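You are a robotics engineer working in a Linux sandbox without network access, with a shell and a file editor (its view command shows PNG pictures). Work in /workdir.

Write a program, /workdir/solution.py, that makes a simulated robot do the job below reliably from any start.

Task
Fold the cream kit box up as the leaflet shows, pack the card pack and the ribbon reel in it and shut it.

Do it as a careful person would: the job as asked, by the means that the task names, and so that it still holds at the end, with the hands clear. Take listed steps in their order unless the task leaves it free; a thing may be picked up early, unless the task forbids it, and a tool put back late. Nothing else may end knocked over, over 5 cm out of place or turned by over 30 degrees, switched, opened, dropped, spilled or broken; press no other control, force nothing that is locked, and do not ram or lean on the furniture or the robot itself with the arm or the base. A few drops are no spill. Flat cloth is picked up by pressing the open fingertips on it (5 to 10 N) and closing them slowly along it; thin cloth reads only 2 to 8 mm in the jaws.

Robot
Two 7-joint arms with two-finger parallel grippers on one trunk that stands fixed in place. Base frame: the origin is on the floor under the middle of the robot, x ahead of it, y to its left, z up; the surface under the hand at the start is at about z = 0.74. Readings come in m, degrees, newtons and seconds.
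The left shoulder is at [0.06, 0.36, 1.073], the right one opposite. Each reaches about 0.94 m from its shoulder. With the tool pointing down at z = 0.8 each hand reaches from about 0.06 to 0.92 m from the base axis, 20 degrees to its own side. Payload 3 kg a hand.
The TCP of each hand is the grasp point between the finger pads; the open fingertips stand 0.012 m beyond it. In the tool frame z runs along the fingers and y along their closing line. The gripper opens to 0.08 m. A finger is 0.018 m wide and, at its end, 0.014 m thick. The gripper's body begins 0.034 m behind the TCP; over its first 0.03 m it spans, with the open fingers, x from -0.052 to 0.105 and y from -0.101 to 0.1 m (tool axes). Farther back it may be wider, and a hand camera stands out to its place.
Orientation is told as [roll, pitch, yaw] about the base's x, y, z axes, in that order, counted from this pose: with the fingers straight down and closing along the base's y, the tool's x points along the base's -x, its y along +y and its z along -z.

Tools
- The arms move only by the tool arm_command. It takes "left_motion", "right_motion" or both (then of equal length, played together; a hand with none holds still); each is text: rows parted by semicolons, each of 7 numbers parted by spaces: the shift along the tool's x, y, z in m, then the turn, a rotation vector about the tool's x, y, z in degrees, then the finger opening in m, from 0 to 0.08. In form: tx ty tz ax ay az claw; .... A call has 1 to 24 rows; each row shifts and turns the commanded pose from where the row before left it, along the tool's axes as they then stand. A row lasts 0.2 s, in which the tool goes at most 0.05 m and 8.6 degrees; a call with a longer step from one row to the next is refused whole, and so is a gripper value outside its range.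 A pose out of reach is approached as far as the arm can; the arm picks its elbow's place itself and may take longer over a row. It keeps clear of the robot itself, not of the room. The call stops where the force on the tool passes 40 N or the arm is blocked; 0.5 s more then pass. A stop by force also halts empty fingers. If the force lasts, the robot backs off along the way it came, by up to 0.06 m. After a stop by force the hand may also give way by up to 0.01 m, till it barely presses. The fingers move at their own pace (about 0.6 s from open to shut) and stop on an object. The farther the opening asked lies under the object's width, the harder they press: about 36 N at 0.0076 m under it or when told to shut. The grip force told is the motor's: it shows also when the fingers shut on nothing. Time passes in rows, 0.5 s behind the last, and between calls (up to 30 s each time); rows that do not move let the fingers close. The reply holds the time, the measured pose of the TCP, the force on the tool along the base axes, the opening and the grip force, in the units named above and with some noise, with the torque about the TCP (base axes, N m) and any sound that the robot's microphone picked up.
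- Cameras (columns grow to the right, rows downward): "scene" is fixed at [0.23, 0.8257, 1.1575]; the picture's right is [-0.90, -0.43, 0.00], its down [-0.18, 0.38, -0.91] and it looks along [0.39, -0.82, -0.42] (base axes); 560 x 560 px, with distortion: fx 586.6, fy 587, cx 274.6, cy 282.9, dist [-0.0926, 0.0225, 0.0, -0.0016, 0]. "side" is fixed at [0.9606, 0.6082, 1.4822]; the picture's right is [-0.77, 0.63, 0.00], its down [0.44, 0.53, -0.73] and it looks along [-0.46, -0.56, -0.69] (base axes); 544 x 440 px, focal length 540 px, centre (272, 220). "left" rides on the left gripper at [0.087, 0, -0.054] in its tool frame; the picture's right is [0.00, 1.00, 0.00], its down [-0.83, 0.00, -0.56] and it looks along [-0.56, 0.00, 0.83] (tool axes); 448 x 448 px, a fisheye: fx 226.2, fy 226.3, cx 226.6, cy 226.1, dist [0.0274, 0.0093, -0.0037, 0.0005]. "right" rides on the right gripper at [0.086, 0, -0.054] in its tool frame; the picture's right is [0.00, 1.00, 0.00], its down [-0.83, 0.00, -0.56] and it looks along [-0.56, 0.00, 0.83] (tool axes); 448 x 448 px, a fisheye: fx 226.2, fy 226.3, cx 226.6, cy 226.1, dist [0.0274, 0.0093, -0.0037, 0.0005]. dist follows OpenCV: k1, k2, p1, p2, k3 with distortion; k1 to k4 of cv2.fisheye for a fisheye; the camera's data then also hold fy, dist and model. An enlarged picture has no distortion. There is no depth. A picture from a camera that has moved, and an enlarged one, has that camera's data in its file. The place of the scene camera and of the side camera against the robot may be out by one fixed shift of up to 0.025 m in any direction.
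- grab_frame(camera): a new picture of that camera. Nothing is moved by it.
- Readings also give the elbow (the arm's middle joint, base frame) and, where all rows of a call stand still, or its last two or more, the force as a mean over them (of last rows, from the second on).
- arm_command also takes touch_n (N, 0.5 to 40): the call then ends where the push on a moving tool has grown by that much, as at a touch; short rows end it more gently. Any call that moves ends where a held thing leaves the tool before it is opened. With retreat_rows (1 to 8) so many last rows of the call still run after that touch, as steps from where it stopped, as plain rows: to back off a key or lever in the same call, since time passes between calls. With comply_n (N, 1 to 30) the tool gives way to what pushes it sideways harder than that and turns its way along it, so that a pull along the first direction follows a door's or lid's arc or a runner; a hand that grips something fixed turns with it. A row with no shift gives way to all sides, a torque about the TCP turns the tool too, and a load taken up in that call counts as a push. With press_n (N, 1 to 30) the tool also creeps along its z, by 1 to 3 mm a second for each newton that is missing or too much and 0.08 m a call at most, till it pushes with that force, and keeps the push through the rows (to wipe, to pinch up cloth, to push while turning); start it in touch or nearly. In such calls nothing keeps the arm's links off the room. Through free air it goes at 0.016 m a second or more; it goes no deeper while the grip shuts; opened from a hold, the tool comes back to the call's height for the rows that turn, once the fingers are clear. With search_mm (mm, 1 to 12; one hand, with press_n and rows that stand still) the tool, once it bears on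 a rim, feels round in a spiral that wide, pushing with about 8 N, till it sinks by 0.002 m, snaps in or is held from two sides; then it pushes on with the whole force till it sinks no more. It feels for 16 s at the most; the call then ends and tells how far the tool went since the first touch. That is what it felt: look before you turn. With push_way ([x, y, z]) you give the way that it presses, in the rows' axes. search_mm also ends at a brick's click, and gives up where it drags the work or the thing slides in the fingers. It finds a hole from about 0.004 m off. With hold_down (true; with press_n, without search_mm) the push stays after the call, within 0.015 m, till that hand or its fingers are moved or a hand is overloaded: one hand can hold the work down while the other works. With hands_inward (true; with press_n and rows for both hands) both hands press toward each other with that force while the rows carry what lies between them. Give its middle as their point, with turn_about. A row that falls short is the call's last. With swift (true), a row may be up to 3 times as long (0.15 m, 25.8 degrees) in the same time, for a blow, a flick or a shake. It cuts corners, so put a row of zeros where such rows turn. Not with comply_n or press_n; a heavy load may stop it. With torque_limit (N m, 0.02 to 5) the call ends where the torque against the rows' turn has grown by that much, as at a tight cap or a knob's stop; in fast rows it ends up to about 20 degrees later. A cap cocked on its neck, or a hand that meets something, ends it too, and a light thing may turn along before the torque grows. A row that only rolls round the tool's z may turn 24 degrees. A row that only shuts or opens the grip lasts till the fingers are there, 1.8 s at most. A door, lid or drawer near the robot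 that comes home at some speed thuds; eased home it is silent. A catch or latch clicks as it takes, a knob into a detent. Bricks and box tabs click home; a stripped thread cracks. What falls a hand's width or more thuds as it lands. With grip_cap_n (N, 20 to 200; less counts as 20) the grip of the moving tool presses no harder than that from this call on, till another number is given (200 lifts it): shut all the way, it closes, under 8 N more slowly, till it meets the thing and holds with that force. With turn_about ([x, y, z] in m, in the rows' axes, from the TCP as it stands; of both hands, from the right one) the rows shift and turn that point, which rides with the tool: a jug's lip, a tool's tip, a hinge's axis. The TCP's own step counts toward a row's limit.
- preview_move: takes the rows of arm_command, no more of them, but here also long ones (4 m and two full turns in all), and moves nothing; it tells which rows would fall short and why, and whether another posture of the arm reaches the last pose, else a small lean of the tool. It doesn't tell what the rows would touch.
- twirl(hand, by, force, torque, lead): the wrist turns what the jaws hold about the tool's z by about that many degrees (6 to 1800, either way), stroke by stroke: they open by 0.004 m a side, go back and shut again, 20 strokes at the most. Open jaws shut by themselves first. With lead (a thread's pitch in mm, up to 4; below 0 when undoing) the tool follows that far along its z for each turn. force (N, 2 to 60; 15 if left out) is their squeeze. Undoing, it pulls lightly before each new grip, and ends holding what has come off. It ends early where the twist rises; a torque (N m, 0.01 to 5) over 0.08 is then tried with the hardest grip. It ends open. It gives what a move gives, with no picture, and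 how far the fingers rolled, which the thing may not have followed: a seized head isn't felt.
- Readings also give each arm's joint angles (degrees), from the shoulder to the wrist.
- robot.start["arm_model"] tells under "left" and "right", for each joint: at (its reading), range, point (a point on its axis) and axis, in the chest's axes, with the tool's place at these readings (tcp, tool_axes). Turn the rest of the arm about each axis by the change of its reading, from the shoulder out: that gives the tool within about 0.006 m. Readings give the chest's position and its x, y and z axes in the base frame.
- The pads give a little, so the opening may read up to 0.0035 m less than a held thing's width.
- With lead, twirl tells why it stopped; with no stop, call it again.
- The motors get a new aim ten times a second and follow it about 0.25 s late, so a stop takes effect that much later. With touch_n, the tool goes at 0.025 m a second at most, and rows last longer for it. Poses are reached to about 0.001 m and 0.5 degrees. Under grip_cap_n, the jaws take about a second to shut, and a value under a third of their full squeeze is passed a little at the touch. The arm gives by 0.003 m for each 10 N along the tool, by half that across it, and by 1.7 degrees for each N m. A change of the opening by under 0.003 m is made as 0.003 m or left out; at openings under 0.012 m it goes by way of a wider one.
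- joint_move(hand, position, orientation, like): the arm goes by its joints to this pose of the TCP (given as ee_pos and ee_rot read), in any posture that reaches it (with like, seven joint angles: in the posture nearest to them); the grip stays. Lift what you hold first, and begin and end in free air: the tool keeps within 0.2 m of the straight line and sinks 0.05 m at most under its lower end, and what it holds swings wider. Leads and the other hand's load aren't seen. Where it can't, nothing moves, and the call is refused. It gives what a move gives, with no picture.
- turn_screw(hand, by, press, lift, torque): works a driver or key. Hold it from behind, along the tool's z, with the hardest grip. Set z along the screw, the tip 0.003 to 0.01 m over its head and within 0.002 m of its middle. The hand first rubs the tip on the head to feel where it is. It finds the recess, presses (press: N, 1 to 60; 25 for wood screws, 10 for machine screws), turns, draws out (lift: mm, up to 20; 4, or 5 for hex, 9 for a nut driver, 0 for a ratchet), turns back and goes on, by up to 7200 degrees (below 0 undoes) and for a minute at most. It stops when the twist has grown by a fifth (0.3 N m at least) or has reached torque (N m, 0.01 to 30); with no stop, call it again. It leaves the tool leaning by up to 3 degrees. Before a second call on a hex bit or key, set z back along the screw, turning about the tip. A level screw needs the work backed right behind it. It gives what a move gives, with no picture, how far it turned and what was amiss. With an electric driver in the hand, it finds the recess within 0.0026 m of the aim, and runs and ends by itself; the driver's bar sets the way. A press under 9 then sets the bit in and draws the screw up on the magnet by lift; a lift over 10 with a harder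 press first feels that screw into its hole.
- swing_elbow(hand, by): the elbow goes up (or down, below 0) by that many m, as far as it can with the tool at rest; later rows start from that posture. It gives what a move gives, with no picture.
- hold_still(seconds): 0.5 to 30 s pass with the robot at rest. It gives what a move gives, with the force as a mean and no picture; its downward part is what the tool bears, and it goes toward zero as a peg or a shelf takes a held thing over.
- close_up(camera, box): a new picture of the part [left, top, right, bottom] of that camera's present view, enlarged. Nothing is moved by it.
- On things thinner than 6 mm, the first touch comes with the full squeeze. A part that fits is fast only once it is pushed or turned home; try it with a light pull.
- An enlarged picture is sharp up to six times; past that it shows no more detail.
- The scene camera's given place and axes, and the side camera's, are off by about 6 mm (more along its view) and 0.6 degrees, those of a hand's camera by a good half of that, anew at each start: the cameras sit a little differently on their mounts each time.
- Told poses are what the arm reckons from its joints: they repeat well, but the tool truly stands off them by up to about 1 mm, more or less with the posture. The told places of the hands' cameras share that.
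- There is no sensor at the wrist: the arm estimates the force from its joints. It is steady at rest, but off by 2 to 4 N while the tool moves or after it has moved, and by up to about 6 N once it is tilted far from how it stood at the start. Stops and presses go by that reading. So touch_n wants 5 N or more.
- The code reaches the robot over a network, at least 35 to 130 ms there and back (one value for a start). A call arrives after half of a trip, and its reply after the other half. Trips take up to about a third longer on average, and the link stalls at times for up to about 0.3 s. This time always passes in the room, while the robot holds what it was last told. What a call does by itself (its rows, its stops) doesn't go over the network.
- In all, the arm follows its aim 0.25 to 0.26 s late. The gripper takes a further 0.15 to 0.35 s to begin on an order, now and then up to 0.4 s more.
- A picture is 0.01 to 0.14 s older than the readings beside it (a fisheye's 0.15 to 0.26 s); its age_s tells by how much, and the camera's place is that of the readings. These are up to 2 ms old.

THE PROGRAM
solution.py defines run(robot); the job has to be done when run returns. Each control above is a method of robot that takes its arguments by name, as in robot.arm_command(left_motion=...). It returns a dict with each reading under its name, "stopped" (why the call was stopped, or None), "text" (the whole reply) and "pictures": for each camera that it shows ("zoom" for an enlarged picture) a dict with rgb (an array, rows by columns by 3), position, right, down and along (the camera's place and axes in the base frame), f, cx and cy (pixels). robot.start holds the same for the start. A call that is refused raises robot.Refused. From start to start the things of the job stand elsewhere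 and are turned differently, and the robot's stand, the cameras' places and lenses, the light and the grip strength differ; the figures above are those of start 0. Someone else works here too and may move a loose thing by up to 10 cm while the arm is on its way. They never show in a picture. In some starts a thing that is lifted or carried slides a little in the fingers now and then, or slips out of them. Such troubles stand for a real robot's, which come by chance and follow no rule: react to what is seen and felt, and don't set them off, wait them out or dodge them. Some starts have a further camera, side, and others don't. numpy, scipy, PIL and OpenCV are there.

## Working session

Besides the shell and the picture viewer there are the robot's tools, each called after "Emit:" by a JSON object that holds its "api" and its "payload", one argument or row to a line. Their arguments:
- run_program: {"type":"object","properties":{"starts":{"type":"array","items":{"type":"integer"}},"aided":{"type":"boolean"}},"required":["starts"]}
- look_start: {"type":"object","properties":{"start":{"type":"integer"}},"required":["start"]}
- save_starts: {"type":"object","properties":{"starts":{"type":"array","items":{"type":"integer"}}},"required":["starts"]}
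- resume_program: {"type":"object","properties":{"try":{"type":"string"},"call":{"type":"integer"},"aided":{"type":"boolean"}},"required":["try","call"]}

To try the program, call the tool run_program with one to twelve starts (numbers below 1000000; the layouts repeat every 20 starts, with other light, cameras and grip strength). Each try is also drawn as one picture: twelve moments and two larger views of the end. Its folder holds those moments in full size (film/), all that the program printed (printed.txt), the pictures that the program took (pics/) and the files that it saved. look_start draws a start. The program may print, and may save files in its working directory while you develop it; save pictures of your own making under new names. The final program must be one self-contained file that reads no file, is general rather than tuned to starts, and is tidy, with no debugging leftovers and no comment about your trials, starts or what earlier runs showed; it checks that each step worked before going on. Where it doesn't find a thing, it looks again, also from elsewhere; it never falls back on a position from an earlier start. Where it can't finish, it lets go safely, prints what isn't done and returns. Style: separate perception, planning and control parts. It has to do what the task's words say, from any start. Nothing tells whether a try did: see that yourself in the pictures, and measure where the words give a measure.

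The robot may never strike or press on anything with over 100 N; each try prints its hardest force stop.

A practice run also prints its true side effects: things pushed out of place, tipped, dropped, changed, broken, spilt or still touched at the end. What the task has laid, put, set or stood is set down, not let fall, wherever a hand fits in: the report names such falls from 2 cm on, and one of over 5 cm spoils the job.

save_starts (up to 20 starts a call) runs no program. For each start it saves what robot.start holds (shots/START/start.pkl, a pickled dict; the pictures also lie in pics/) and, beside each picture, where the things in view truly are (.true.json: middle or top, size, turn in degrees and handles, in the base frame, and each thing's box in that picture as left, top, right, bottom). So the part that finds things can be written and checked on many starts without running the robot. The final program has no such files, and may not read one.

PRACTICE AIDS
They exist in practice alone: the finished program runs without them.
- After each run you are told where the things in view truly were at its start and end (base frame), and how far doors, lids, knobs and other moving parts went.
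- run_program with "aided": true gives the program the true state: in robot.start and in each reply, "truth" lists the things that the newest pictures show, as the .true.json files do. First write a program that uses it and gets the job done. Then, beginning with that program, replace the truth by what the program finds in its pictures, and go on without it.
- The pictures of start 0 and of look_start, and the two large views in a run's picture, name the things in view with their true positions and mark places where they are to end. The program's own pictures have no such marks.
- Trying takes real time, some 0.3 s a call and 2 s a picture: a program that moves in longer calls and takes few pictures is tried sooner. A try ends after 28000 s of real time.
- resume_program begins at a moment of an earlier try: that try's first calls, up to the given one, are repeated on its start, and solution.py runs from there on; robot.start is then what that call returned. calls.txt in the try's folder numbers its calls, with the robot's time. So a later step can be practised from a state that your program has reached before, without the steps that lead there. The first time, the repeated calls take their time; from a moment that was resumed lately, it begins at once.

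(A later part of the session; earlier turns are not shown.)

```bash
cd /workdir && cat src/e_job.py
```

```text
# ======================================================================================
# Control: the job, stage by stage
# ======================================================================================

ATTEMPTS = 5
SIDES = (FAR, NEAR)
BITE_HEIGHTS = (-1.0, 0.7, -1.5, 0.0, 1.2)
WALL_SPRUNG_BACK = {"front wall": 52, "wall top": 47, "inner wall": 65}
LID_SPRUNG_BACK = {"back wall": 49, "lid": 40, "flap": 58}

Stage = namedtuple("Stage", "what action done usual")


class Packer:
    """Each stage starts and ends with both hands parked, where their cameras see the whole box."""

    def __init__(self, robot):
        self.arms = Arms(robot)
        self.eyes = Eyes(robot, self.arms)
        self.box = self.table = self.goal = None
        self.holder = None
        self.hemmed_in = False
        self.attempt = 0

    # ---- moving and looking, in the box frame

    def move(self, hand, path, **options):
        return self.arms.move({hand: [self.box.to_world(pose) for pose in path]}, **options)

    def travel(self, hand, *path, step=40.0):
        return self.arms.travel({hand: [self.box.to_world(pose) for pose in path]}, step)

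    def ready(self, hand, *path, elbow=0):
        for pose in path:
            self.travel(hand, pose)
            self.arms.set_elbow(hand, elbow)

    def force(self, hand):
        return self.arms.force(hand) @ self.box.axes

    def angle(self, *names):
        return sum(self.box.angles[name] for name in names)

    def below(self, kind, least):
        """The sides on which that kind of panel is folded by less than least."""
        return [side for side in SIDES if self.angle(part(kind, side)) < least]

    def look(self, usual=None):
        """Follows the box through the small shifts that working on it causes."""
        box = self.eyes.follow(self.box, usual or {}, self.holder)
        if box is None:
            raise Blocked("the box is not where it was")
        self.box = box

    def withdraw(self):
        for hand in sorted(HANDS, key=lambda hand: hand == self.holder):
            self.arms.withdraw(hand)
        self.holder = None

    def park(self):
        poses = parked_poses(self.box)
        for _ in range(4):
            with suppress(Blocked):
                self.withdraw()
                for share in (0.6, 1.0):
                    self.arms.travel({hand: [on_the_way(hand, self.arms.aim[hand], poses[hand], share)]
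                                      for hand in HANDS})
                    for hand in HANDS:
                        self.arms.set_elbow(hand, 0)
                return
            if self.holder is None:
                for hand in (RIGHT, LEFT):
                    self.arms.unwind(hand, moved(poses[hand], 30 * Z))
        raise Unfinished("the hands cannot be drawn back")

    def inspect(self, usual):
        box = self.eyes.find_box(self.box, usual)
        if box is None:
            self.arms.travel({hand: [pose] for hand, pose in survey_views().items()})
            box = self.eyes.find_box(self.box, usual)
            if box is None:
                raise Unfinished("the box is out of sight")
        shifted = np.linalg.norm(box.origin - self.box.origin) > 25
        self.box = box
        if shifted:
            self.park()
            self.box = self.eyes.find_box(box, usual) or box

    # ---- skills

    def approach(self, hand, above, pose):
        """Comes down gently, in case something stands in the way."""
        self.travel(hand, above)
        if not self.move(hand, [pose], step=10, touch_n=10):
            raise Blocked("something is in the way")

    def bear_down(self, hand, force, tare):
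        self.holder = hand
        self.arms.bear_down(hand, force, tare)

    def hold(self, spot):
        self.approach(spot.hand, spot.pose(62), spot.pose(8))
        self.move(spot.hand, [spot.pose(2)], settle=2)
        self.bear_down(spot.hand, spot.force, self.arms.force(spot.hand))

    def feel(self, panel, points, **options):
        """Moves the fingers in a panel's plane; tells where they are then, and the force on them."""
        hand = panel.hand
        self.move(hand, [panel.pose(*point) for point in points], settle=2, **options)
        return panel.point_of(self.box.from_world(self.arms.pose(hand))), panel.in_plane(self.force(hand))

    def bite(self, panel, push, stops=(9, 18, 30, 48), ramp=10):
        """Raises a flat panel: the fingers push on its cut edge and carry it up by friction."""
        hand, length = panel.hand, panel.length
        self.travel(hand, panel.above(70))
        self.look()
        self.travel(hand, panel.above(10))
        _, tare = self.feel(panel, [(length + 7, 10)])
        aim = vec(length - 3, BITE_HEIGHTS[self.attempt])
        point, force = self.feel(panel, [(length + 6, aim[1] + 0.5), aim], step=4)
        for _ in range(3):
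            missing = push - (force - tare)[0]
            if missing < 2:
                break
            aim[0] -= min(0.36 * missing, 4)
            point, force = self.feel(panel, [aim])
        offset = vec(point[0] - length, aim[1])
        squeeze, angle = point[0] - aim[0], 0
        for stop in stops:
            point, force = self.feel(panel, [(*offset + panel.underside(a, length) - squeeze * heading(a) * (1, 0.8),
                                              np.interp(a, (1, 9), (-2, ramp))) for a in blend(angle, stop, 10)])
            wanted = push * (1 - max(0, stop - 20) / 90)
            squeeze += np.clip(0.3 * (wanted - (force - tare) @ heading(stop)), -2.5, 2.5)
            angle = stop
        self.move(hand, [panel.above(point[1] + 4)], step=10)
        self.travel(hand, panel.above(80))

    def sweep(self, panel, top, dwell=10):
        """Feels for a raised panel's edge, folds the panel past its place and lets the crease set."""
        approach = panel.approach()
        self.travel(panel.hand, panel.pose(*approach[0]), step=20)
        point, _ = self.feel(panel, approach[1:], step=4)
        over, back = panel.sweep(top, point[0])
        self.move(panel.hand, over, step=10, settle=2)
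        self.arms.wait(dwell)
        self.travel(panel.hand, *back, step=20)

    def bite_and_sweep(self, panel, top, dwell=10):
        if self.angle(panel.name) < RAISED:
            self.bite(panel, 9)
        self.travel(panel.hand, panel.above(80))
        self.look({panel.name: 18})
        self.sweep(panel, top, dwell)

    def fold_ear(self, hand, side, end, top=147):
        self.travel(hand, ear_pose(side, end, 0, 65, 16))
        self.travel(hand, ear_pose(side, end, 0, 15, 16), step=20)
        self.move(hand, [ear_pose(side, end, 0, 15, back) for back in (10, 5, 0)]
                  + [ear_pose(side, end, angle) for angle in blend(0, top, 19)], settle=2)
        self.arms.wait(8)
        self.travel(hand, *[ear_pose(side, end, angle) for angle in blend(top, 45, 7)], ear_pose(side, end, 45, 85))

    def nudge_side(self, side):
        """Stands a side up again after its ears have pulled it back."""
        self.travel(LEFT, nudge_pose(side, 108, 90))
        self.move(LEFT, [nudge_pose(side, 108, 42), nudge_pose(side, HALF_X, 42)], step=20, settle=2)
        self.travel(LEFT, nudge_pose(side, 104, 42), nudge_pose(side, 104, 90), step=20)

    # ---- the stages

    def survey(self):
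        """Finds the blank, calibrates the hand cameras on it and maps the table."""
        for shift in (0, 60, -50):
            self.arms.travel({hand: [moved(pose, shift * X)] for hand, pose in survey_views().items()})
            box = self.eyes.find_blank()
            if box is None:
                continue
            for views in calibration_views(box):
                self.arms.travel({hand: [pose] for hand, pose in views.items()})
                self.eyes.add_views()
            self.box = self.eyes.calibrate(box)
            if self.box is not None:
                self.table = self.eyes.map_table(self.box)
                self.goal = choose_place(self.table)
                return
        raise Unfinished("the flat box is out of sight")

    def in_place(self, leniency=1):
        return np.all(np.abs(self.box.place - self.goal) < leniency * vec(6, 9, 2))

    def drag_blank(self):
        """Draws the blank a little away from the things beside it, by the friction of the fingertips."""
        shift = vec(*way_out(self.table, self.box, self.goal), 0)
        self.approach(LEFT, DRAGGING.pose(62), DRAGGING.pose(8))
        self.move(LEFT, [DRAGGING.pose(-0.3 * DRAGGING.force)], step=4, settle=2)
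        self.arms.move({LEFT: [moved(self.arms.aim[LEFT], 1.4 * shift)]}, step=4, settle=2)
        self.box = self.box.placed(*self.box.place + shift)

    def slide_blank(self):
        """Pushes the flat blank by two of its corners, the fingertips just above the table."""
        def paths(places, z):
            return {hand: [self.box.placed(*place).to_world(drawn_up(corners[hand], z)) for place in places]
                    for hand in HANDS}

        corners = pushing_poses(self.box, self.goal)
        if self.hemmed_in or room_for_fingers(self.table, self.box, corners.values()) < 4:
            self.drag_blank()
            self.park()
            self.inspect({})
            corners = pushing_poses(self.box, self.goal)
        self.hemmed_in = True
        self.arms.travel(paths([self.box.place], 110))
        self.arms.travel(paths([self.box.place], 50))
        self.look()
        self.arms.travel(paths([self.box.place], 28))
        if not self.arms.move(paths([self.box.place], 5), step=5, touch_n=8):
            raise Blocked("something is in the way")
        self.arms.travel(paths([self.box.place], 1), step=5)
        self.hemmed_in = False
        route = slide_route(self.table, self.box.place, self.goal)
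        for first in range(0, len(route), 14):
            self.arms.travel(paths(route[first:first + 14], 1))
        self.box = self.box.placed(*self.goal)
        self.arms.travel(paths([self.goal], 100))

    def raise_edges(self):
        if max(self.box.angles.values()) < RAISED and not self.in_place(2):
            self.slide_blank()
            return
        self.ready(LEFT, at((0, 170, 150), attitude(45)))
        self.ready(RIGHT, at((0, -180, 130), DOWN, 0.0))
        self.hold(ON_BASE)
        if self.angle("wall top", "inner wall") < 1.5 * RAISED:
            self.bite(FRONT_EDGE, 18, (10, 22, 36, 55, 72), ramp=-2)
            self.look({"inner wall": 25})
        for side in self.below("side", RAISED):
            panel = SIDE_EDGES[side]
            aside = at((side * 160, -120, 90), panel.axes)
            self.ready(RIGHT, at((0, -150, 90), panel.axes))
            self.travel(RIGHT, aside)
            self.bite(panel, 10)
            self.travel(RIGHT, aside)
            self.box = self.box.folded({panel.name: 18})

    def hold_lid(self, spot):
        self.ready(LEFT, at((0, 220, 150), attitude(45)))
        self.hold(spot)

    def stand_sides(self):
        self.hold_lid(ON_LID)
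        for side in self.below("side", STANDING)[::-1]:
            panel = SIDE_FACES[side]
            self.travel(RIGHT, at((side * 60, -20, 100), panel.axes, 0.0), panel.above(80))
            self.look()
            self.sweep(panel, 153)
            self.box = self.box.folded({panel.name: 86})
        self.travel(RIGHT, at((60, -60, 110), DOWN))

    def fold_front_ears(self):
        self.hold_lid(ON_LID)
        self.look()
        for side in self.below("front ear", STANDING):
            self.ready(RIGHT, at((0, -110, 100), attitude(90), 0.0))
            self.fold_ear(RIGHT, side, -1)

    def fold_back_ears(self):
        self.hold(ON_FRONT_WALL)
        self.look()
        for side in self.below("back ear", STANDING)[::-1]:
            self.ready(LEFT, at((0, 110, 100), attitude(-90), 0.0))
            self.fold_ear(LEFT, side, 1)
        self.ready(LEFT, at((0, 110, 100), attitude(-90), 0.0))
        for side in self.below("side", UPRIGHT):
            self.nudge_side(side)

    def raise_front_wall(self):
        axes = attitude(90, 0, 31)
        self.ready(RIGHT, at((-30, -150, 120), DOWN))
        self.ready(LEFT, at((40, 160, 140), attitude(45)))
        self.approach(LEFT, at((HALF_X + 2, 35, 80), axes, 40.0), at((HALF_X + 2, 35, 38), axes))
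        tare = self.arms.force(LEFT)
        self.arms.jaws(LEFT, 0.0)
        self.arms.resync(LEFT)
        self.bear_down(LEFT, 22, tare)
        self.look({"far side": 90})
        under, up, back = scoop_paths()
        self.travel(RIGHT, under[0])
        self.move(RIGHT, under[1:], step=15)
        self.move(RIGHT, up, settle=2)
        self.arms.wait(6)
        self.travel(RIGHT, *back)

    def astride(self, y, z, gap, asked=None, step=40.0, settle=4):
        """Places the hand for an opening of gap; the jaws may be asked for less than that."""
        pose = astride_front(y, z, gap)._replace(gap=asked or gap)
        self.arms.insist({RIGHT: [self.box.to_world(pose)]}, step=step, settle=settle)

    def pinch_walls(self, tare):
        """Closes the jaws round both walls in steps; where the tabs drag on the floor, the arm adds a pull.

        The inner fingertip stays above the inner wall's cut edge, on which it would jam.
        """
        asked, y = 34.0, -68.0
        self.astride(-72, 25, asked)
        for _ in range(20):
            opening = self.arms.pose(RIGHT).gap
            if opening < 11:
                return
            stalled = opening > asked + 4 and (self.force(RIGHT) - tare)[1] < 19
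            y = min(y - 1.5 if stalled else y + 1, -68)
            gap = max(opening - 6, 7)
            asked = max(min(gap, asked - 3), 7)
            self.astride(y, np.interp(gap, (20, 28, 34), (19.5, 20, 25)), gap, asked)
        raise Blocked("the inner wall does not give way")

    def press_tabs(self, pose, force, tare):
        """The gripper's body presses on the wall's top, with a given force, until both tabs have clicked."""
        inward = toward_shoulder(RIGHT, self.box.origin) @ self.box.axes
        for _ in range(12):
            self.arms.insist({RIGHT: [self.box.to_world(pose)]}, settle=3)
            if self.arms.clicks >= 2:
                return
            missing = force - (self.force(RIGHT) - tare)
            shift = np.clip(-missing * (0.08, 0.15, 0.28), (-0.7, -0.7, -2.2), 0.7)
            pose = moved(pose, shift - 0.4 * shift[2] * inward * (missing[2] < 25))

    def lock_tabs(self, tare):
        """A pinch brings the tabs over their slots. If the wall's top is too steep to give way in
        the pinch, the inner finger alone guides them."""
        self.astride(-68, 18, 7)
        self.arms.wait(6)
        self.press_tabs(astride_front(-68.5, 15, 7), vec(0, 2, 27), tare)
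        if self.arms.clicks < 2:
            self.astride(-70.5, 18, 12)
            self.press_tabs(astride_front(-72.5, 15, 12), vec(0, 7, 29), tare)
        self.astride(-71.5, 18, 14)

    def lock_front_wall(self):
        self.ready(RIGHT, at((0, -170, 125), DOWN))
        tare = self.force(RIGHT)
        self.hold_lid(ON_LID_ROOT)
        self.look()
        path = second_roll_path() if self.angle("wall top", "inner wall") > 70 else roll_path()
        self.travel(RIGHT, moved(path[0], 80 * Z), path[0])
        self.move(RIGHT, path[1:], settle=2)
        self.astride(-78, 32, ROLL_GAP, step=6, settle=2)
        self.arms.clicks, self.box = 0, self.box.folded(WALL_SPRUNG_BACK)
        self.pinch_walls(tare)
        for _ in range(3):
            if self.arms.clicks < 2:
                self.lock_tabs(tare)
        self.astride(-104, 18, WIDE_OPEN)
        self.astride(-80, 18, WIDE_OPEN, step=10, settle=0)

    def fold_far_wing(self):
        self.ready(LEFT, at((120, 270, 140), DOWN, 0.0))
        self.ready(RIGHT, at((-30, -40, 150), attitude(59)), BESIDE_WING[FAR].pose(100))
        self.hold(BESIDE_WING[FAR])
        self.bite_and_sweep(WINGS[FAR], 151)

    def fold_near_wing(self):
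        self.ready(LEFT, at((70, 290, 150), attitude(36), 30.0))
        self.hold(BESIDE_WING[NEAR])
        self.ready(RIGHT, at((-110, 40, 150), attitude(150), 0.0), WINGS[NEAR].above(80), elbow=15)
        self.bite_and_sweep(WINGS[NEAR], 151)
        self.travel(RIGHT, at((-130, 40, 140), attitude(180)))

    def crease_flap(self):
        self.ready(LEFT, FLAP_EDGE.above(110))
        self.ready(RIGHT, at((-15, 110, 130), BESIDE_FLAP.axes))
        self.hold(BESIDE_FLAP)
        self.bite_and_sweep(FLAP_EDGE, 103, dwell=4)

    def raise_back_wall(self):
        self.ready(RIGHT, bar_on_rim_pose(85), elbow=18)
        self.approach(RIGHT, bar_on_rim_pose(45), bar_on_rim_pose(8))
        tare = self.arms.force(RIGHT)
        self.move(RIGHT, [bar_on_rim_pose(-8)], touch_n=6)
        self.arms.resync(RIGHT)
        self.bear_down(RIGHT, 23, tare)
        self.look()
        if self.angle("back wall") < RAISED:
            self.approach(LEFT, wing_grip_pose(0, 0, height=80)._replace(gap=30.0), wing_grip_pose(0, 0))
            self.arms.jaws(LEFT, 0.0)
            self.move(LEFT, [wing_grip_pose(wall, min(4, 0.4 * wall), min(0.5, wall / 10))
                             for wall in blend(0, 44, 20)], settle=2)
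            self.arms.wait(5)
            self.move(LEFT, [wing_grip_pose(wall, 1) for wall in blend(44, 16, 7)], settle=2)
            self.arms.jaws(LEFT, 30.0)
            self.arms.resync(LEFT)
            self.travel(LEFT, wing_grip_pose(16, 1, height=90), at((60, 290, 150), attitude(-90, 0, 10)))
        up, back = lid_raising_paths()
        self.travel(LEFT, at((0, 290, 150), attitude(-90, 0, 25), 0.0), moved(up[0], 15 * Z))
        self.move(LEFT, up, step=10, settle=2)
        self.arms.wait(8)
        self.travel(LEFT, *back)

    def see_thing(self, name, around, reach):
        self.eyes.views([RIGHT])
        return self.eyes.find_thing(name, around, reach)

    def seek(self, name):
        """Looks over the table for a thing, then hovers over it until it is seen right below."""
        for shift in ((0, 0, 0), (110, -50, 0), (-80, -60, 0), (0, 120, 30)):
            self.arms.travel({RIGHT: [moved(survey_views()[RIGHT], vec(*shift))]})
            thing = self.see_thing(name, vec(560, -70, TABLE_Z + BOARD + GOODS_HEIGHT), 380)
            for _ in range(4):
                if thing is None:
                    break
                self.arms.travel({RIGHT: [over_thing(thing, 70, GOODS[name].width + 18)]})
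                self.arms.set_elbow(RIGHT, 0)
                last, thing = thing, self.see_thing(name, thing.top, 130)
                if thing and np.linalg.norm(thing.top - last.top) < 8 and heading(thing.yaw - last.yaw)[0] > 0.97:
                    return thing
        raise Blocked(f"the {name} is out of sight")

    def lower(self, pose, slack):
        """Lowers the right hand toward a pose until it touches; True if that is within slack of it."""
        for _ in range(3):
            self.arms.move({RIGHT: [pose]}, step=2.5, touch_n=6)
            self.arms.resync(RIGHT)
            if self.arms.aim[RIGHT].position[2] - pose.position[2] < slack:
                return True
        return False

    def carry(self, *path):
        if not self.arms.travel({RIGHT: path}, step=25):
            raise Blocked("the thing has slipped out")

    def take(self, name, thing):
        """Feels for the surface beside a thing and closes the jaws on it; gives the pose of the grip."""
        self.arms.travel({RIGHT: [over_thing(thing, 32)]})
        if not self.lower(over_thing(thing, -2), BOARD + 7):
            raise Blocked("something is in the way")
        felt = self.arms.aim[RIGHT].position[2] - TIP - TABLE_Z
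        on_rim = felt > 5.5 and reaches_over(self.box, thing)
        grip = over_thing(thing, felt if on_rim else GRIP_HEIGHT + BOARD * (felt > 5.5))
        self.arms.travel({RIGHT: [grip]})
        self.arms.jaws(RIGHT, GOODS[name].width - 8)
        if abs(self.arms.pose(RIGHT).gap - GOODS[name].width + 1) > 5:
            raise Blocked("the jaws have missed the thing")
        return grip

    def grip_error(self, name):
        """The level shift that puts the held thing's middle where the fingertips are."""
        hand = self.arms.aim[RIGHT]
        tips = hand.position + TIP * hand.axes[:, 2]
        held = self.see_thing(name, tips + (GOODS_HEIGHT - GRIP_HEIGHT) * Z, 60)
        return np.clip((tips - held.top) * (1, 1, 0), -12, 12) if held else np.zeros(3)

    def pack(self, name):
        """Sets a thing on its seat in the tray; puts it back if something is in the way there."""
        thing = self.seek(name)
        inside = self.box.covers(thing.top)
        if name == REEL and not inside and (reaches_over(self.box, thing) or self.attempt == 3):
            thing = thing._replace(yaw=90.0)
        grip = self.take(name, thing)
        near, onward = carrying_paths(name, inside)
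        near = [over_thing(thing, 42), *map(self.box.to_world, near)]
        self.carry(*near)
        shift = self.grip_error(name)
        *onward, seat = (moved(self.box.to_world(pose), shift) for pose in onward + [seat_pose(name, -3)])
        self.carry(*onward)
        if not self.lower(seat, 14):
            self.carry(*(near + onward)[::-1])
            self.lower(moved(grip, -3 * Z), 14)
        self.arms.jaws(RIGHT, GOODS[name].width + 8)

    def in_tray(self, name):
        """Whether a thing lies near its seat, where it is clear of the lid's flap and wings."""
        seat = SEATS[name]
        top = self.box.origin + self.box.axes @ vec(seat.x, seat.y, CARD + GOODS_HEIGHT)
        thing = self.eyes.find_thing(name, top, 70)
        return thing is not None and np.all(np.abs((thing.top - top) @ self.box.axes)[:2] < seat.play)

    def shut_lid(self):
        self.ready(RIGHT, ON_FRONT_CORNER.pose(62))
        self.hold(ON_FRONT_CORNER)
        self.look()
        fold, enter, lower, home = closing_paths(self.angle("lid"))
        self.ready(LEFT, at((CUP_X, 280, 200), DOWN, CUP_GAP))
        self.travel(LEFT, at((CUP_X, 250, 170), fold[0].axes), fold[0])
        tare, self.box = self.force(LEFT), self.box.folded(LID_SPRUNG_BACK)
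        self.move(LEFT, fold[1:], settle=2)
        self.move(LEFT, enter, settle=2)
        if (self.force(LEFT) - tare)[2] > 15:
            self.travel(LEFT, *(fold + enter)[:15:-1])
            raise Blocked("the flap has not gone in")
        self.move(LEFT, lower, settle=2)
        self.arms.ease_off(RIGHT)
        start = self.arms.aim[RIGHT]
        self.arms.travel({RIGHT: [moved(start, 10 * Z), moved(start, self.box.axes @ vec(0, -50, 14))]}, step=10)
        self.holder = None
        self.travel(RIGHT, at((-30, -250, 120), attitude(90)))
        self.move(LEFT, home, settle=2)
        self.arms.wait(10)

    def stages(self):
        def both(kind, angle):
            return {part(kind, side): angle for side in SIDES}

        def packing(name):
            return Stage("pack the " + name, lambda: self.pack(name), lambda: self.in_tray(name), {})

        angle, below = self.angle, self.below
        return [
            Stage("slide the blank within easy reach", self.slide_blank,
                  lambda: self.in_place(1 + self.attempt / 4), {}),
            Stage("raise the edges of the walls", self.raise_edges,
                  lambda: not below("side", RAISED) and angle("wall top", "inner wall") >= 1.5 * RAISED,
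                  {**both("side", 18), "inner wall": 25}),
            Stage("stand the sides up", self.stand_sides, lambda: not below("side", STANDING),
                  {**both("side", 86), **both("front ear", -8), **both("back ear", -8)}),
            Stage("fold the front ears in", self.fold_front_ears, lambda: not below("front ear", STANDING),
                  {**both("side", 80), **both("front ear", 86)}),
            Stage("fold the back ears in", self.fold_back_ears,
                  lambda: not below("back ear", STANDING) and not below("side", UPRIGHT - 3),
                  {**both("side", 88), **both("back ear", 86)}),
            Stage("raise the front wall", self.raise_front_wall, lambda: angle("front wall") >= 32,
                  {"front wall": 46}),
            Stage("roll the front wall in and lock its tabs", self.lock_front_wall,
                  lambda: angle("front wall") >= 84 and self.arms.clicks > 0,
                  {"front wall": 90, "wall top": 88, "inner wall": 92, **both("side", 89), **both("front ear", 90)}),
            Stage("fold the lid's far wing", self.fold_far_wing, lambda: angle("far wing") >= 82, {"far wing": 88}),
            Stage("fold the lid's near wing", self.fold_near_wing, lambda: angle("near wing") >= 82,
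                  {"near wing": 88}),
            Stage("crease the lid's flap", self.crease_flap, lambda: angle("flap") >= 42, {"flap": 58}),
            Stage("raise the back wall", self.raise_back_wall, lambda: angle("back wall") >= 33,
                  {"back wall": 43, "flap": 55, **both("wing", 88)}),
            packing(PACK),
            packing(REEL),
            Stage("shut the lid", self.shut_lid, lambda: angle("back wall", "lid") >= 174,
                  {"back wall": 88, "lid": 92, "flap": 86})]

    def carry_out(self, stage):
        for self.attempt in range(ATTEMPTS):
            if stage.done():
                return
            with suppress(Blocked, self.arms.robot.Refused):
                stage.action()
            self.park()
            self.inspect(stage.usual)
        if not stage.done():
            raise Unfinished(f"it did not work in {ATTEMPTS} attempts")


def run(robot):
    packer = Packer(robot)
    stages = packer.stages()
    try:
        packer.survey()
        packer.park()
        packer.inspect({})
        while stages:
            packer.carry_out(stages[0])
            stages.pop(0)
    except (Unfinished, Blocked, robot.Refused) as trouble:
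        with suppress(Blocked, robot.Refused):
            packer.withdraw()
        print(f"Not done: {'; '.join(stage.what for stage in stages)}. Reason: {trouble}.")
```

```bash
cd /workdir && cat src/b_perception.py
```

```text
# ======================================================================================
# Perception: the hand cameras' pictures
# ======================================================================================

FIELD_OF_VIEW = 60.0


def hand_blocks(gap):
    """Low and high corners of blocks that enclose a gripper, in its tool frame."""
    fingers = [((-half_x, side * (gap / 2 + out) - half_y, -40), (half_x, side * (gap / 2 + out) + half_y, end))
               for side in (-1, 1) for half_x, out, half_y, end in ((12, 8, 11, 14), (14, 17, 20, -8))]
    return np.array(fingers + [((-56, -105, -250), (25, 105, -31))], float)


def crosses(origin, points, low, high):
    """Whether the line from origin to each point passes through an axis-aligned block."""
    way = points - origin + 1e-9
    first, second = (low - origin) / way, (high - origin) / way
    enter, leave = np.minimum(first, second).max(axis=-1), np.maximum(first, second).min(axis=-1)
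    return np.maximum(enter, 0) < np.minimum(leave, 1)


def sample(image, pixels):
    """The image's values at pixel positions of any shape."""
    flat = pixels.reshape(-1, 2).astype(np.float32)
    rows = np.pad(flat, ((0, 256 - len(flat) % 256), (0, 0))).reshape(-1, 256, 2)
    values = cv2.remap(image, rows, None, cv2.INTER_LINEAR, borderMode=cv2.BORDER_REPLICATE)
    return values.reshape(-1, *image.shape[2:])[:len(flat)].reshape(pixels.shape[:-1] + image.shape[2:])


class View:
    """One picture of a hand camera, with both hands' poses when it was taken."""

    def __init__(self, hand, picture, poses, error):
        self.hand, self.poses, self.trust = hand, poses, 1.0
        self.told_position = 1000 * vec(*picture["position"])
        self.told_axes = np.array([picture[key] for key in ("right", "down", "along")], float).T
        self.focal, self.centre = vec(picture["f"], picture["fy"]), vec(picture["cx"], picture["cy"])
        self.distortion = picture["dist"]
        self.rgb = cv2.GaussianBlur(np.asarray(picture["rgb"], np.float32), (0, 0), 0.6)
        self.blue = np.ascontiguousarray(self.rgb[..., 2])
        self.mount(error)

    def mount(self, error):
        """Corrects the camera's told place by a shift and a turn along its own axes."""
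        self.position = self.told_position + self.told_axes @ error[:3]
        self.axes = self.told_axes @ turn(error[3:], 1)

    def project(self, points):
        local = (points - self.position) @ self.axes
        aside = np.maximum(np.hypot(local[..., 0], local[..., 1]), 1e-9)
        angle = np.minimum(np.arctan2(aside, local[..., 2]), 1.4)
        bent = angle * (1 + sum(k * angle ** (2 * power + 2) for power, k in enumerate(self.distortion)))
        return self.centre + self.focal * local[..., :2] * (bent / aside)[..., None]

    def sees(self, points):
        """Whether points lie within the picture and clear of both hands."""
        pixels = self.project(points)
        seen = unit(points - self.position) @ self.axes[:, 2] > heading(FIELD_OF_VIEW)[0]
        seen &= np.all((pixels > 6) & (pixels < vec(*self.blue.shape[::-1]) - 7), axis=-1)
        for position, axes, gap in self.poses.values():
            origin, local = (self.position - position) @ axes, (points - position) @ axes
            for low, high in hand_blocks(gap):
                seen &= ~crosses(origin, local, low, high)
        return seen

    def colours(self, points):
        """The logarithms of red, green and blue at points; NaN where they are out of sight."""
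        return np.where(self.sees(points), np.moveaxis(np.log(sample(self.rgb, self.project(points)) + 4), -1, 0),
                        np.nan)


def level_grid(centre, count, cell):
    """A level square of points round centre, count cells to each side."""
    steps = np.arange(-count, count + 1) * cell
    return centre + steps[:, None, None] * X + steps[:, None] * Y


# ======================================================================================
# Perception: fitting the box's edges to the pictures
# ======================================================================================

NAMES = list(PANELS)
LABEL_CORNER = vec(-150, -190)

# Relative brightness, in blue, of what meets at an edge.
CUT_TONE, TABLE_TONE = -0.15, 0.25


def panel_labels():
    """The flat blank as a map of panel numbers, 1 mm a cell; -1 beside it."""
    labels = np.full((490, 300), -1, np.int32)
    for number, panel in enumerate(PANELS.values()):
        cv2.fillPoly(labels, [np.int32((panel.outline - LABEL_CORNER) * 8)], number, shift=3)
    return labels


LABELS = panel_labels()


def panel_at(points):
    cells = np.clip(np.round(points - LABEL_CORNER), 0, vec(*LABELS.shape[::-1]) - 1).astype(int)
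    return LABELS[cells[..., 1], cells[..., 0]]


def border_samples(spacing=7.0):
    """Points on the panels' borders: place, outward way, panel, and the panel joined there or -1."""
    rows = []
    for number, panel in enumerate(PANELS.values()):
        for first, last in zip(panel.outline, np.roll(panel.outline, -1, axis=0)):
            count, outward = int(np.linalg.norm(last - first) / spacing), unit(last - first)[::-1] * (1, -1)
            for point in first + np.outer((np.arange(count) + 0.5) / count, last - first):
                way = outward if panel_at(point - 2 * outward) == number else -outward
                other = panel_at(point + 2 * way)
                joined = other >= 0 and PANELS[NAMES[max(number, other)]].parent == NAMES[min(number, other)]
                rows.append(((*point, MID), (*way, 0), number, other if joined else -1))
    return [np.array(column) for column in zip(*rows)]


BORDER, OUTWARD, OWNER, JOINED = border_samples()


def stacked_frames(box):
    axes, shifts = zip(*box.frames().values())
    return np.array(axes), np.array(shifts)


def carried(axes, vectors):
    return np.einsum("nij,nj->ni", axes, vectors)


def first_hits(axes, shifts, origin, points):
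    """The first panel on the ray from origin through each point (-1: none), and how far off it is."""
    starts = np.einsum("pji,pj->pi", axes, origin - shifts)[:, None]
    ways = unit(points - origin) @ axes + 1e-9
    distance = (np.where(starts[..., 2] > MID, CARD, 0) - starts[..., 2]) / ways[..., 2]
    within = panel_at(starts[..., :2] + distance[..., None] * ways[..., :2]) == np.arange(len(axes))[:, None]
    distance = np.where(within & (distance > 0), distance, np.inf)
    return np.where(np.isfinite(distance.min(axis=0)), distance.argmin(axis=0), -1), distance.min(axis=0)


class Edges:
    """The stretches of panel borders that a view should show, and how each should look.

    Across a border lie the panel's face, its dark cut edge if that is in sight, and the
    background. Faces are bright where they look up and dim where they stand.
    """

    def __init__(self, view, box):
        axes, shifts = stacked_frames(box)
        facing = np.sign(np.einsum("pj,pj->p", axes[:, :, 2], view.position - shifts) - MID + 1e-9)
        tones = np.r_[np.interp(facing * axes[:, 2, 2], (0.1, 0.75), (0.1, 1.0)), TABLE_TONE]
        folds = np.clip([0, *box.angles.values()], 0, 100)[np.maximum(OWNER, JOINED)] * (JOINED >= 0)
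        flat = BORDER + MID * facing[OWNER, None] * (Z - np.tan(np.radians(folds / 2))[:, None] * OUTWARD)

        points = carried(axes[OWNER], flat) + shifts[OWNER]
        across = facing[OWNER, None] * unit(np.cross(points - view.position,
                                                     carried(axes[OWNER], np.cross(Z, OUTWARD))))
        cut = np.maximum(-CARD * facing[OWNER] * (axes[OWNER, :, 2] * across).sum(axis=1), 0) * (JOINED < 0)
        pixels = view.project(points)
        normals = view.project(points + across) - pixels
        scale = np.maximum(np.linalg.norm(normals, axis=1), 1e-3)

        clear, heights = view.sees(points), []
        for offset, neighbour in ((-2 / scale, OWNER), (cut + 2 / scale, JOINED)):
            hit, distance = first_hits(axes, shifts, view.position, points + offset[:, None] * across)
            clear &= (hit == OWNER) | (hit == neighbour) | (distance > np.linalg.norm(points - view.position, axis=1))
            heights.append(tones[hit] - CUT_TONE)
        fall, rise = heights
        contrast = np.sqrt(np.abs(fall ** 2 + rise ** 2 - 2 * fall * rise * np.exp(-(cut * scale / 2.4) ** 2)))
        use = clear & (contrast > 0.33)

        self.view, self.owner, self.flat = view, OWNER[use], flat[use]
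        self.pixels, self.normals, self.cut = pixels[use], unit(normals[use]), (cut * scale)[use]
        self.fall, self.rise = fall[use] / contrast[use], rise[use] / contrast[use]
        self.spread = np.hypot(0.8, 0.6 * scale[use])
        self.reach = self.offsets = self.strengths = None

    def match(self, reach):
        """Finds each edge within reach pixels along its normal, and its strength from 0 to 1."""
        self.reach, steps = reach, np.arange(-reach - 1.0, reach + 1.1, 0.5)
        sideways = np.arange(-3, 3.1, 1.5)[:, None, None, None] * (self.normals[:, None, ::-1] * (1, -1))

        def profile(start):
            line = self.pixels[:, None] + (start[:, None] + steps)[..., None] * self.normals[:, None]
            return sample(self.view.blue, line + sideways).mean(axis=0)

        near, far = profile(0 * self.cut), profile(self.cut)
        response = (self.rise[:, None] * (far[:, 3:] - far[:, :-3]) - self.fall[:, None] * (near[:, 3:] - near[:, :-3]))
        response /= (near + far).mean(axis=1, keepdims=True) / 2 + 12
        steps = steps[3:] - 0.75
        inner = response[:, 1:-1]
        peaks = np.where((inner >= response[:, :-2]) & (inner >= response[:, 2:]), inner, 0)
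        rows, best = np.arange(len(peaks)), np.argmax(peaks * (1 - 0.5 * (steps[1:-1] / reach) ** 2), axis=1)
        before, peak, after = (response[rows, best + k] for k in range(3))
        self.offsets = steps[best + 1] + np.clip(0.25 * (after - before) / (2 * peak - before - after + 1e-6), -1, 1)
        self.strengths = np.clip((peaks[rows, best] - 0.04) / 0.1, 0, 1)
        return self

    def misses(self, axes, shifts):
        """How far the box with these frames lies off the edges that were found; large misses count less."""
        pixels = self.view.project(carried(axes[self.owner], self.flat) + shifts[self.owner])
        misses = self.strengths * (((pixels - self.pixels) * self.normals).sum(axis=1) - self.offsets) / self.spread
        return self.view.trust * np.sign(misses) * self.reach / 4 * np.sqrt(np.log1p((4 * misses / self.reach) ** 2))


def support(views, box):
    """For each expected stretch of edge, from 0 to 1, how well the pictures bear it out."""
    found = [Edges(view, box).match(4) for view in views]
    return np.concatenate([edges.strengths * np.exp(-(edges.offsets / edges.spread / 2) ** 2) for edges in found])


def merit(views, box):
    return (support(views, box) - 0.3).sum()


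def borne_out(views, box, least):
    values = [support([view], box) for view in views]
    weights = np.concatenate([np.full(len(own), view.trust ** 2) for own, view in zip(values, views)])
    return len(weights) >= 30 and np.average(np.concatenate(values), weights=weights) > least


def refine(views, box, reaches, creases=()):
    """Fits the box's place and the named creases to the edges found near it."""
    def varied(change):
        bent = start.folded({name: start.angles[name] + bend for name, bend in zip(creases, change[3:])})
        return bent.placed(*(start.place + change[:3]))

    def residuals(change):
        frames = stacked_frames(varied(change))
        return np.concatenate([edges.misses(*frames) for edges in found] + [change / spread])

    start, spread = box, np.r_[3, 3, 1, np.full(len(creases), 3)]
    change = np.zeros(len(spread))
    for reach in reaches:
        found = [Edges(view, box).match(reach) for view in views]
        change = least_squares(residuals, change, x_scale=spread, max_nfev=8).x
        box = varied(change)
    return box


def scan_crease(views, box, name):
    """The box with this crease at another angle, if the pictures bear that out clearly better."""
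    best = max((box.folded({name: angle}) for angle in range(-16, 97, 4)), key=lambda trial: merit(views, trial))
    return best if merit(views, best) > merit(views, box) + 5 else box


def measure(views, box, usual):
    """The box near its last place, with the creases that were to go to their usual angles."""
    trials = [box.folded(usual), box] if usual else [box]
    box = max((refine(views, trial, (8, 4)) for trial in trials), key=lambda trial: merit(views, trial))
    box = refine(views, box, (4,), list(usual))
    for name in CREASES:
        if name in usual:
            box = scan_crease(views, box, name)
    return refine(views, box, (5, 4), list(usual))


def search(views, box, reach, turns):
    """Three likely places near the box's, where its upturned faces are brighter than their surroundings."""
    axes, shifts = stacked_frames(box.placed(0, 0, 0))
    level = np.abs(axes[:, 2, 2]) > 0.6
    use = level[OWNER] & ((JOINED < 0) | ~level[JOINED])
    pairs = np.array([carried(axes[OWNER], BORDER + way * OUTWARD) + shifts[OWNER] for way in (-10, 10)])[:, use]
    heights, layers = np.unique(np.round((pairs[0, :, 2] - TABLE_Z) / 12) * 12, return_inverse=True)
    cell, margin, count = 7.0, 45, int(reach / 7)
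    grid = level_grid(box.origin, count + margin, cell)
    maps = np.array([[view.colours(grid + height * Z)[2] for view in views] for height in heights], np.float32)
    windows = np.lib.stride_tricks.sliding_window_view(maps, (2 * count + 1,) * 2, axis=(2, 3))
    yaws, scores = box.yaw + np.arange(-turns, turns + 1, 3), []
    for yaw in yaws:
        inside, outside = (windows[layers, :, cells[:, 0], cells[:, 1]]
                           for cells in np.round(pairs @ turn(Z, yaw).T / cell).astype(int) + margin)
        scores.append(np.nansum(np.clip(inside - outside, -0.7, 0.7), axis=(0, 1)))
    scores, places = np.array(scores), []
    for _ in range(3):
        best = np.unravel_index(np.argmax(scores), scores.shape)
        places.append(box.placed(*grid[margin + best[1], margin + best[2], :2], yaws[best[0]]))
        scores[tuple(slice(max(index - 2, 0), index + 3) for index in best)] = -np.inf
    return [refine(views, place, (12, 7, 4)) for place in places]


def fit_mounts(views, box):
    """Each hand camera's error of mounting, and the flat blank's place, from several views of it."""
    def apply(values):
        errors = dict(zip(HANDS, values[3:].reshape(2, 6)))
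        for view in views:
            view.mount(errors[view.hand])
        return errors, box.placed(*(box.place + values[:3]))

    def residuals(values):
        frames = stacked_frames(apply(values)[1])
        return np.concatenate([edges.misses(*frames) for edges in found] + [3 * values / spread])

    spread = np.r_[50, 50, 20, np.tile((2.5, 2.5, 2.5, 0.3, 0.3, 0.3), 2)]
    values = np.zeros(len(spread))
    for reach in (14, 8, 4, 3):
        found = [Edges(view, apply(values)[1]).match(reach) for view in views]
        values = least_squares(residuals, values, x_scale=spread, max_nfev=10).x
    return apply(values)


# ======================================================================================
# Perception: the table and the goods
# ======================================================================================

def mean_of_seen(values, axis):
    return np.nansum(values, axis) / np.maximum(np.isfinite(values).sum(axis), 1)


def distance_to(mask, cell):
    return cell * cv2.distanceTransform(np.uint8(~mask), cv2.DIST_L2, 5)


class Table:
    """A map of the table: its near edge, and whatever lies on it beside the blank."""

    CELL = 3.0

    def __init__(self, views, box):
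        grid = level_grid(vec(560, 60, TABLE_Z), 150, self.CELL)
        self.corner = grid[0, 0, :2]
        x, y = grid[:, 0, 0], grid[0, :, 1]
        beside = distance_to(panel_at(((grid - box.origin) @ box.axes)[..., :2]) >= 0, self.CELL)
        colours = np.array([view.colours(grid) for view in views])
        colours[..., beside < 9] = np.nan
        colours -= np.ma.median(np.ma.masked_invalid(colours[..., beside < 60]), axis=2).filled(0)[..., None, None]

        shade = np.clip(colours[:, 0][..., np.abs(y - box.y) < 300], -1, 0)
        steps = mean_of_seen(shade[:, 2:] - shade[:, :-2], (0, 2))
        self.near_edge = x[1 + np.argmax(steps * (x[1:-1] < box.x))]

        red, green, _ = mean_of_seen(colours, 0)
        paleness = cv2.GaussianBlur(1.15 * green - red, (0, 0), 0.8)
        on_top = (grid[..., 0] > self.near_edge + 9) & (beside >= 9)
        wood = on_top & (beside < 120) & (np.abs(paleness) < 0.1)
        terms = np.concatenate([grid[..., :2], np.ones(beside.shape + (1,))], axis=-1)
        paleness -= terms @ np.linalg.lstsq(terms[wood], paleness[wood], rcond=None)[0]
        taken = np.uint8(on_top & ((paleness > 0.1) | (paleness < -0.2)))
        taken = cv2.morphologyEx(taken, cv2.MORPH_OPEN, np.ones((3, 3)))
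        _, blobs, stats, _ = cv2.connectedComponentsWithStats(taken)
        taken &= stats[blobs, cv2.CC_STAT_AREA] > 120
        taken = cv2.morphologyEx(taken, cv2.MORPH_CLOSE, np.ones((21, 21))) > 0
        self.distance = np.minimum(distance_to(taken, self.CELL), 100) - distance_to(~taken, self.CELL)

    def room(self, points):
        """The distance from points (x, y) to the nearest thing; negative within one."""
        return sample(self.distance, ((points - self.corner) / self.CELL)[..., ::-1])


Goods = namedtuple("Goods", "width tint mark")
Thing = namedtuple("Thing", "top yaw misfit")

# Each is known by the mark in the middle of its top: a pink band, a teal disc.
GOODS = {PACK: Goods(55.0, vec(1, -2, 1), vec(28, 54)), REEL: Goods(52.0, vec(-1, 1, 0) / 2.5, vec(44, 44))}
GOODS_HEIGHT = 16.0
BOARD = 8.0


def find_marks(view, name, around, reach):
    """Patches of that thing's colour and size on the level plane round a point.

    The yaw is that of a hand which closes along the patch's length.
    """
    cell = max(0.6, reach / 220)
    grid = level_grid(around, int(reach / cell), cell)
    colours = view.colours(grid)
    seen = np.isfinite(colours[0])
    if not seen.any():
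        return
    colours = np.nan_to_num(colours - np.median(colours[:, seen], axis=1)[:, None, None])
    tint = np.tensordot(GOODS[name].tint, colours, 1) * (colours[2] > -0.9)
    for least in (0.12, 0.17, 0.23, 0.3):
        mask = np.uint8(cv2.GaussianBlur(np.float32(tint > least), (0, 0), 3 / cell) > 0.5)
        for contour in cv2.findContours(mask, cv2.RETR_EXTERNAL, cv2.CHAIN_APPROX_NONE)[0]:
            _, size, _ = cv2.minAreaRect(contour)
            misfit = np.linalg.norm(np.sort(size) * cell / GOODS[name].mark - 1)
            if misfit < 0.3:
                m = cv2.moments(contour)
                top = grid[0, 0] + cell * vec(m["m01"], m["m10"], 0) / m["m00"]
                length = np.degrees(np.arctan2(2 * m["mu11"], m["mu02"] - m["mu20"])) / 2
                yield Thing(top, (length - 30) % 180 - 60 if name == PACK else 0.0, misfit)


class Eyes:
    """Takes pictures with the hand cameras and tells what they show."""

    def __init__(self, robot, arms):
        self.robot, self.arms = robot, arms
        self.errors = dict.fromkeys(HANDS, np.zeros(6))
        self.survey, self.latest = [], []

    def views(self, hands=HANDS):
        poses = {hand: self.arms.pose(hand) for hand in HANDS}
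        self.latest = [View(hand, self.robot.grab_frame(camera=hand)["pictures"][hand], poses, self.errors[hand])
                       for hand in hands]
        return self.latest

    def find_blank(self):
        views = self.survey = self.views()
        _, box = fit_mounts(views, max(search(views, Box(540, 90, 0), 240, 60), key=lambda trial: merit(views, trial)))
        return box if borne_out(views, box, 0.55) else None

    def add_views(self):
        self.survey = self.survey + self.views()

    def calibrate(self, box):
        """Corrects the cameras' places by the survey's views; None if these do not agree."""
        errors, box = fit_mounts(self.survey, box)
        if not all(borne_out(self.survey[first:first + 2], box, 0.7) for first in range(0, len(self.survey), 2)):
            return None
        self.errors = errors
        return box

    def map_table(self, box):
        return Table(self.survey, box)

    def follow(self, box, usual, holder):
        """The box, if it is still about where it was. A hand that presses down carries its camera less truly."""
        views = self.views()
        for view in views:
            view.trust = 0.4 if view.hand == holder else 1.0
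        box = measure(views, box, usual)
        return box if borne_out(views, box, 0.5) else None

    def find_box(self, box, usual):
        """The box, even if it has been moved."""
        views = self.views()
        trials = [measure(views, box, usual)]
        if not borne_out(views, trials[0], 0.75):
            places = search(views, box, 140, 36) + search(views, box.folded(usual), 140, 36)
            trials.append(measure(views, max(places, key=lambda trial: merit(views, trial)), usual))
        box = max(trials, key=lambda trial: merit(views, trial))
        return box if borne_out(views, box, 0.55) else None

    def find_thing(self, name, around, reach):
        """That thing, as the latest views show it with its top at the height of around."""
        marks = [mark for view in self.latest for mark in find_marks(view, name, around, reach)]
        if not marks:
            return None
        best = min(marks, key=lambda mark: mark.misfit)
        alike = [mark.top for mark in marks if np.linalg.norm(mark.top - best.top) < 8]
        return best._replace(top=np.median(alike, axis=0))
```

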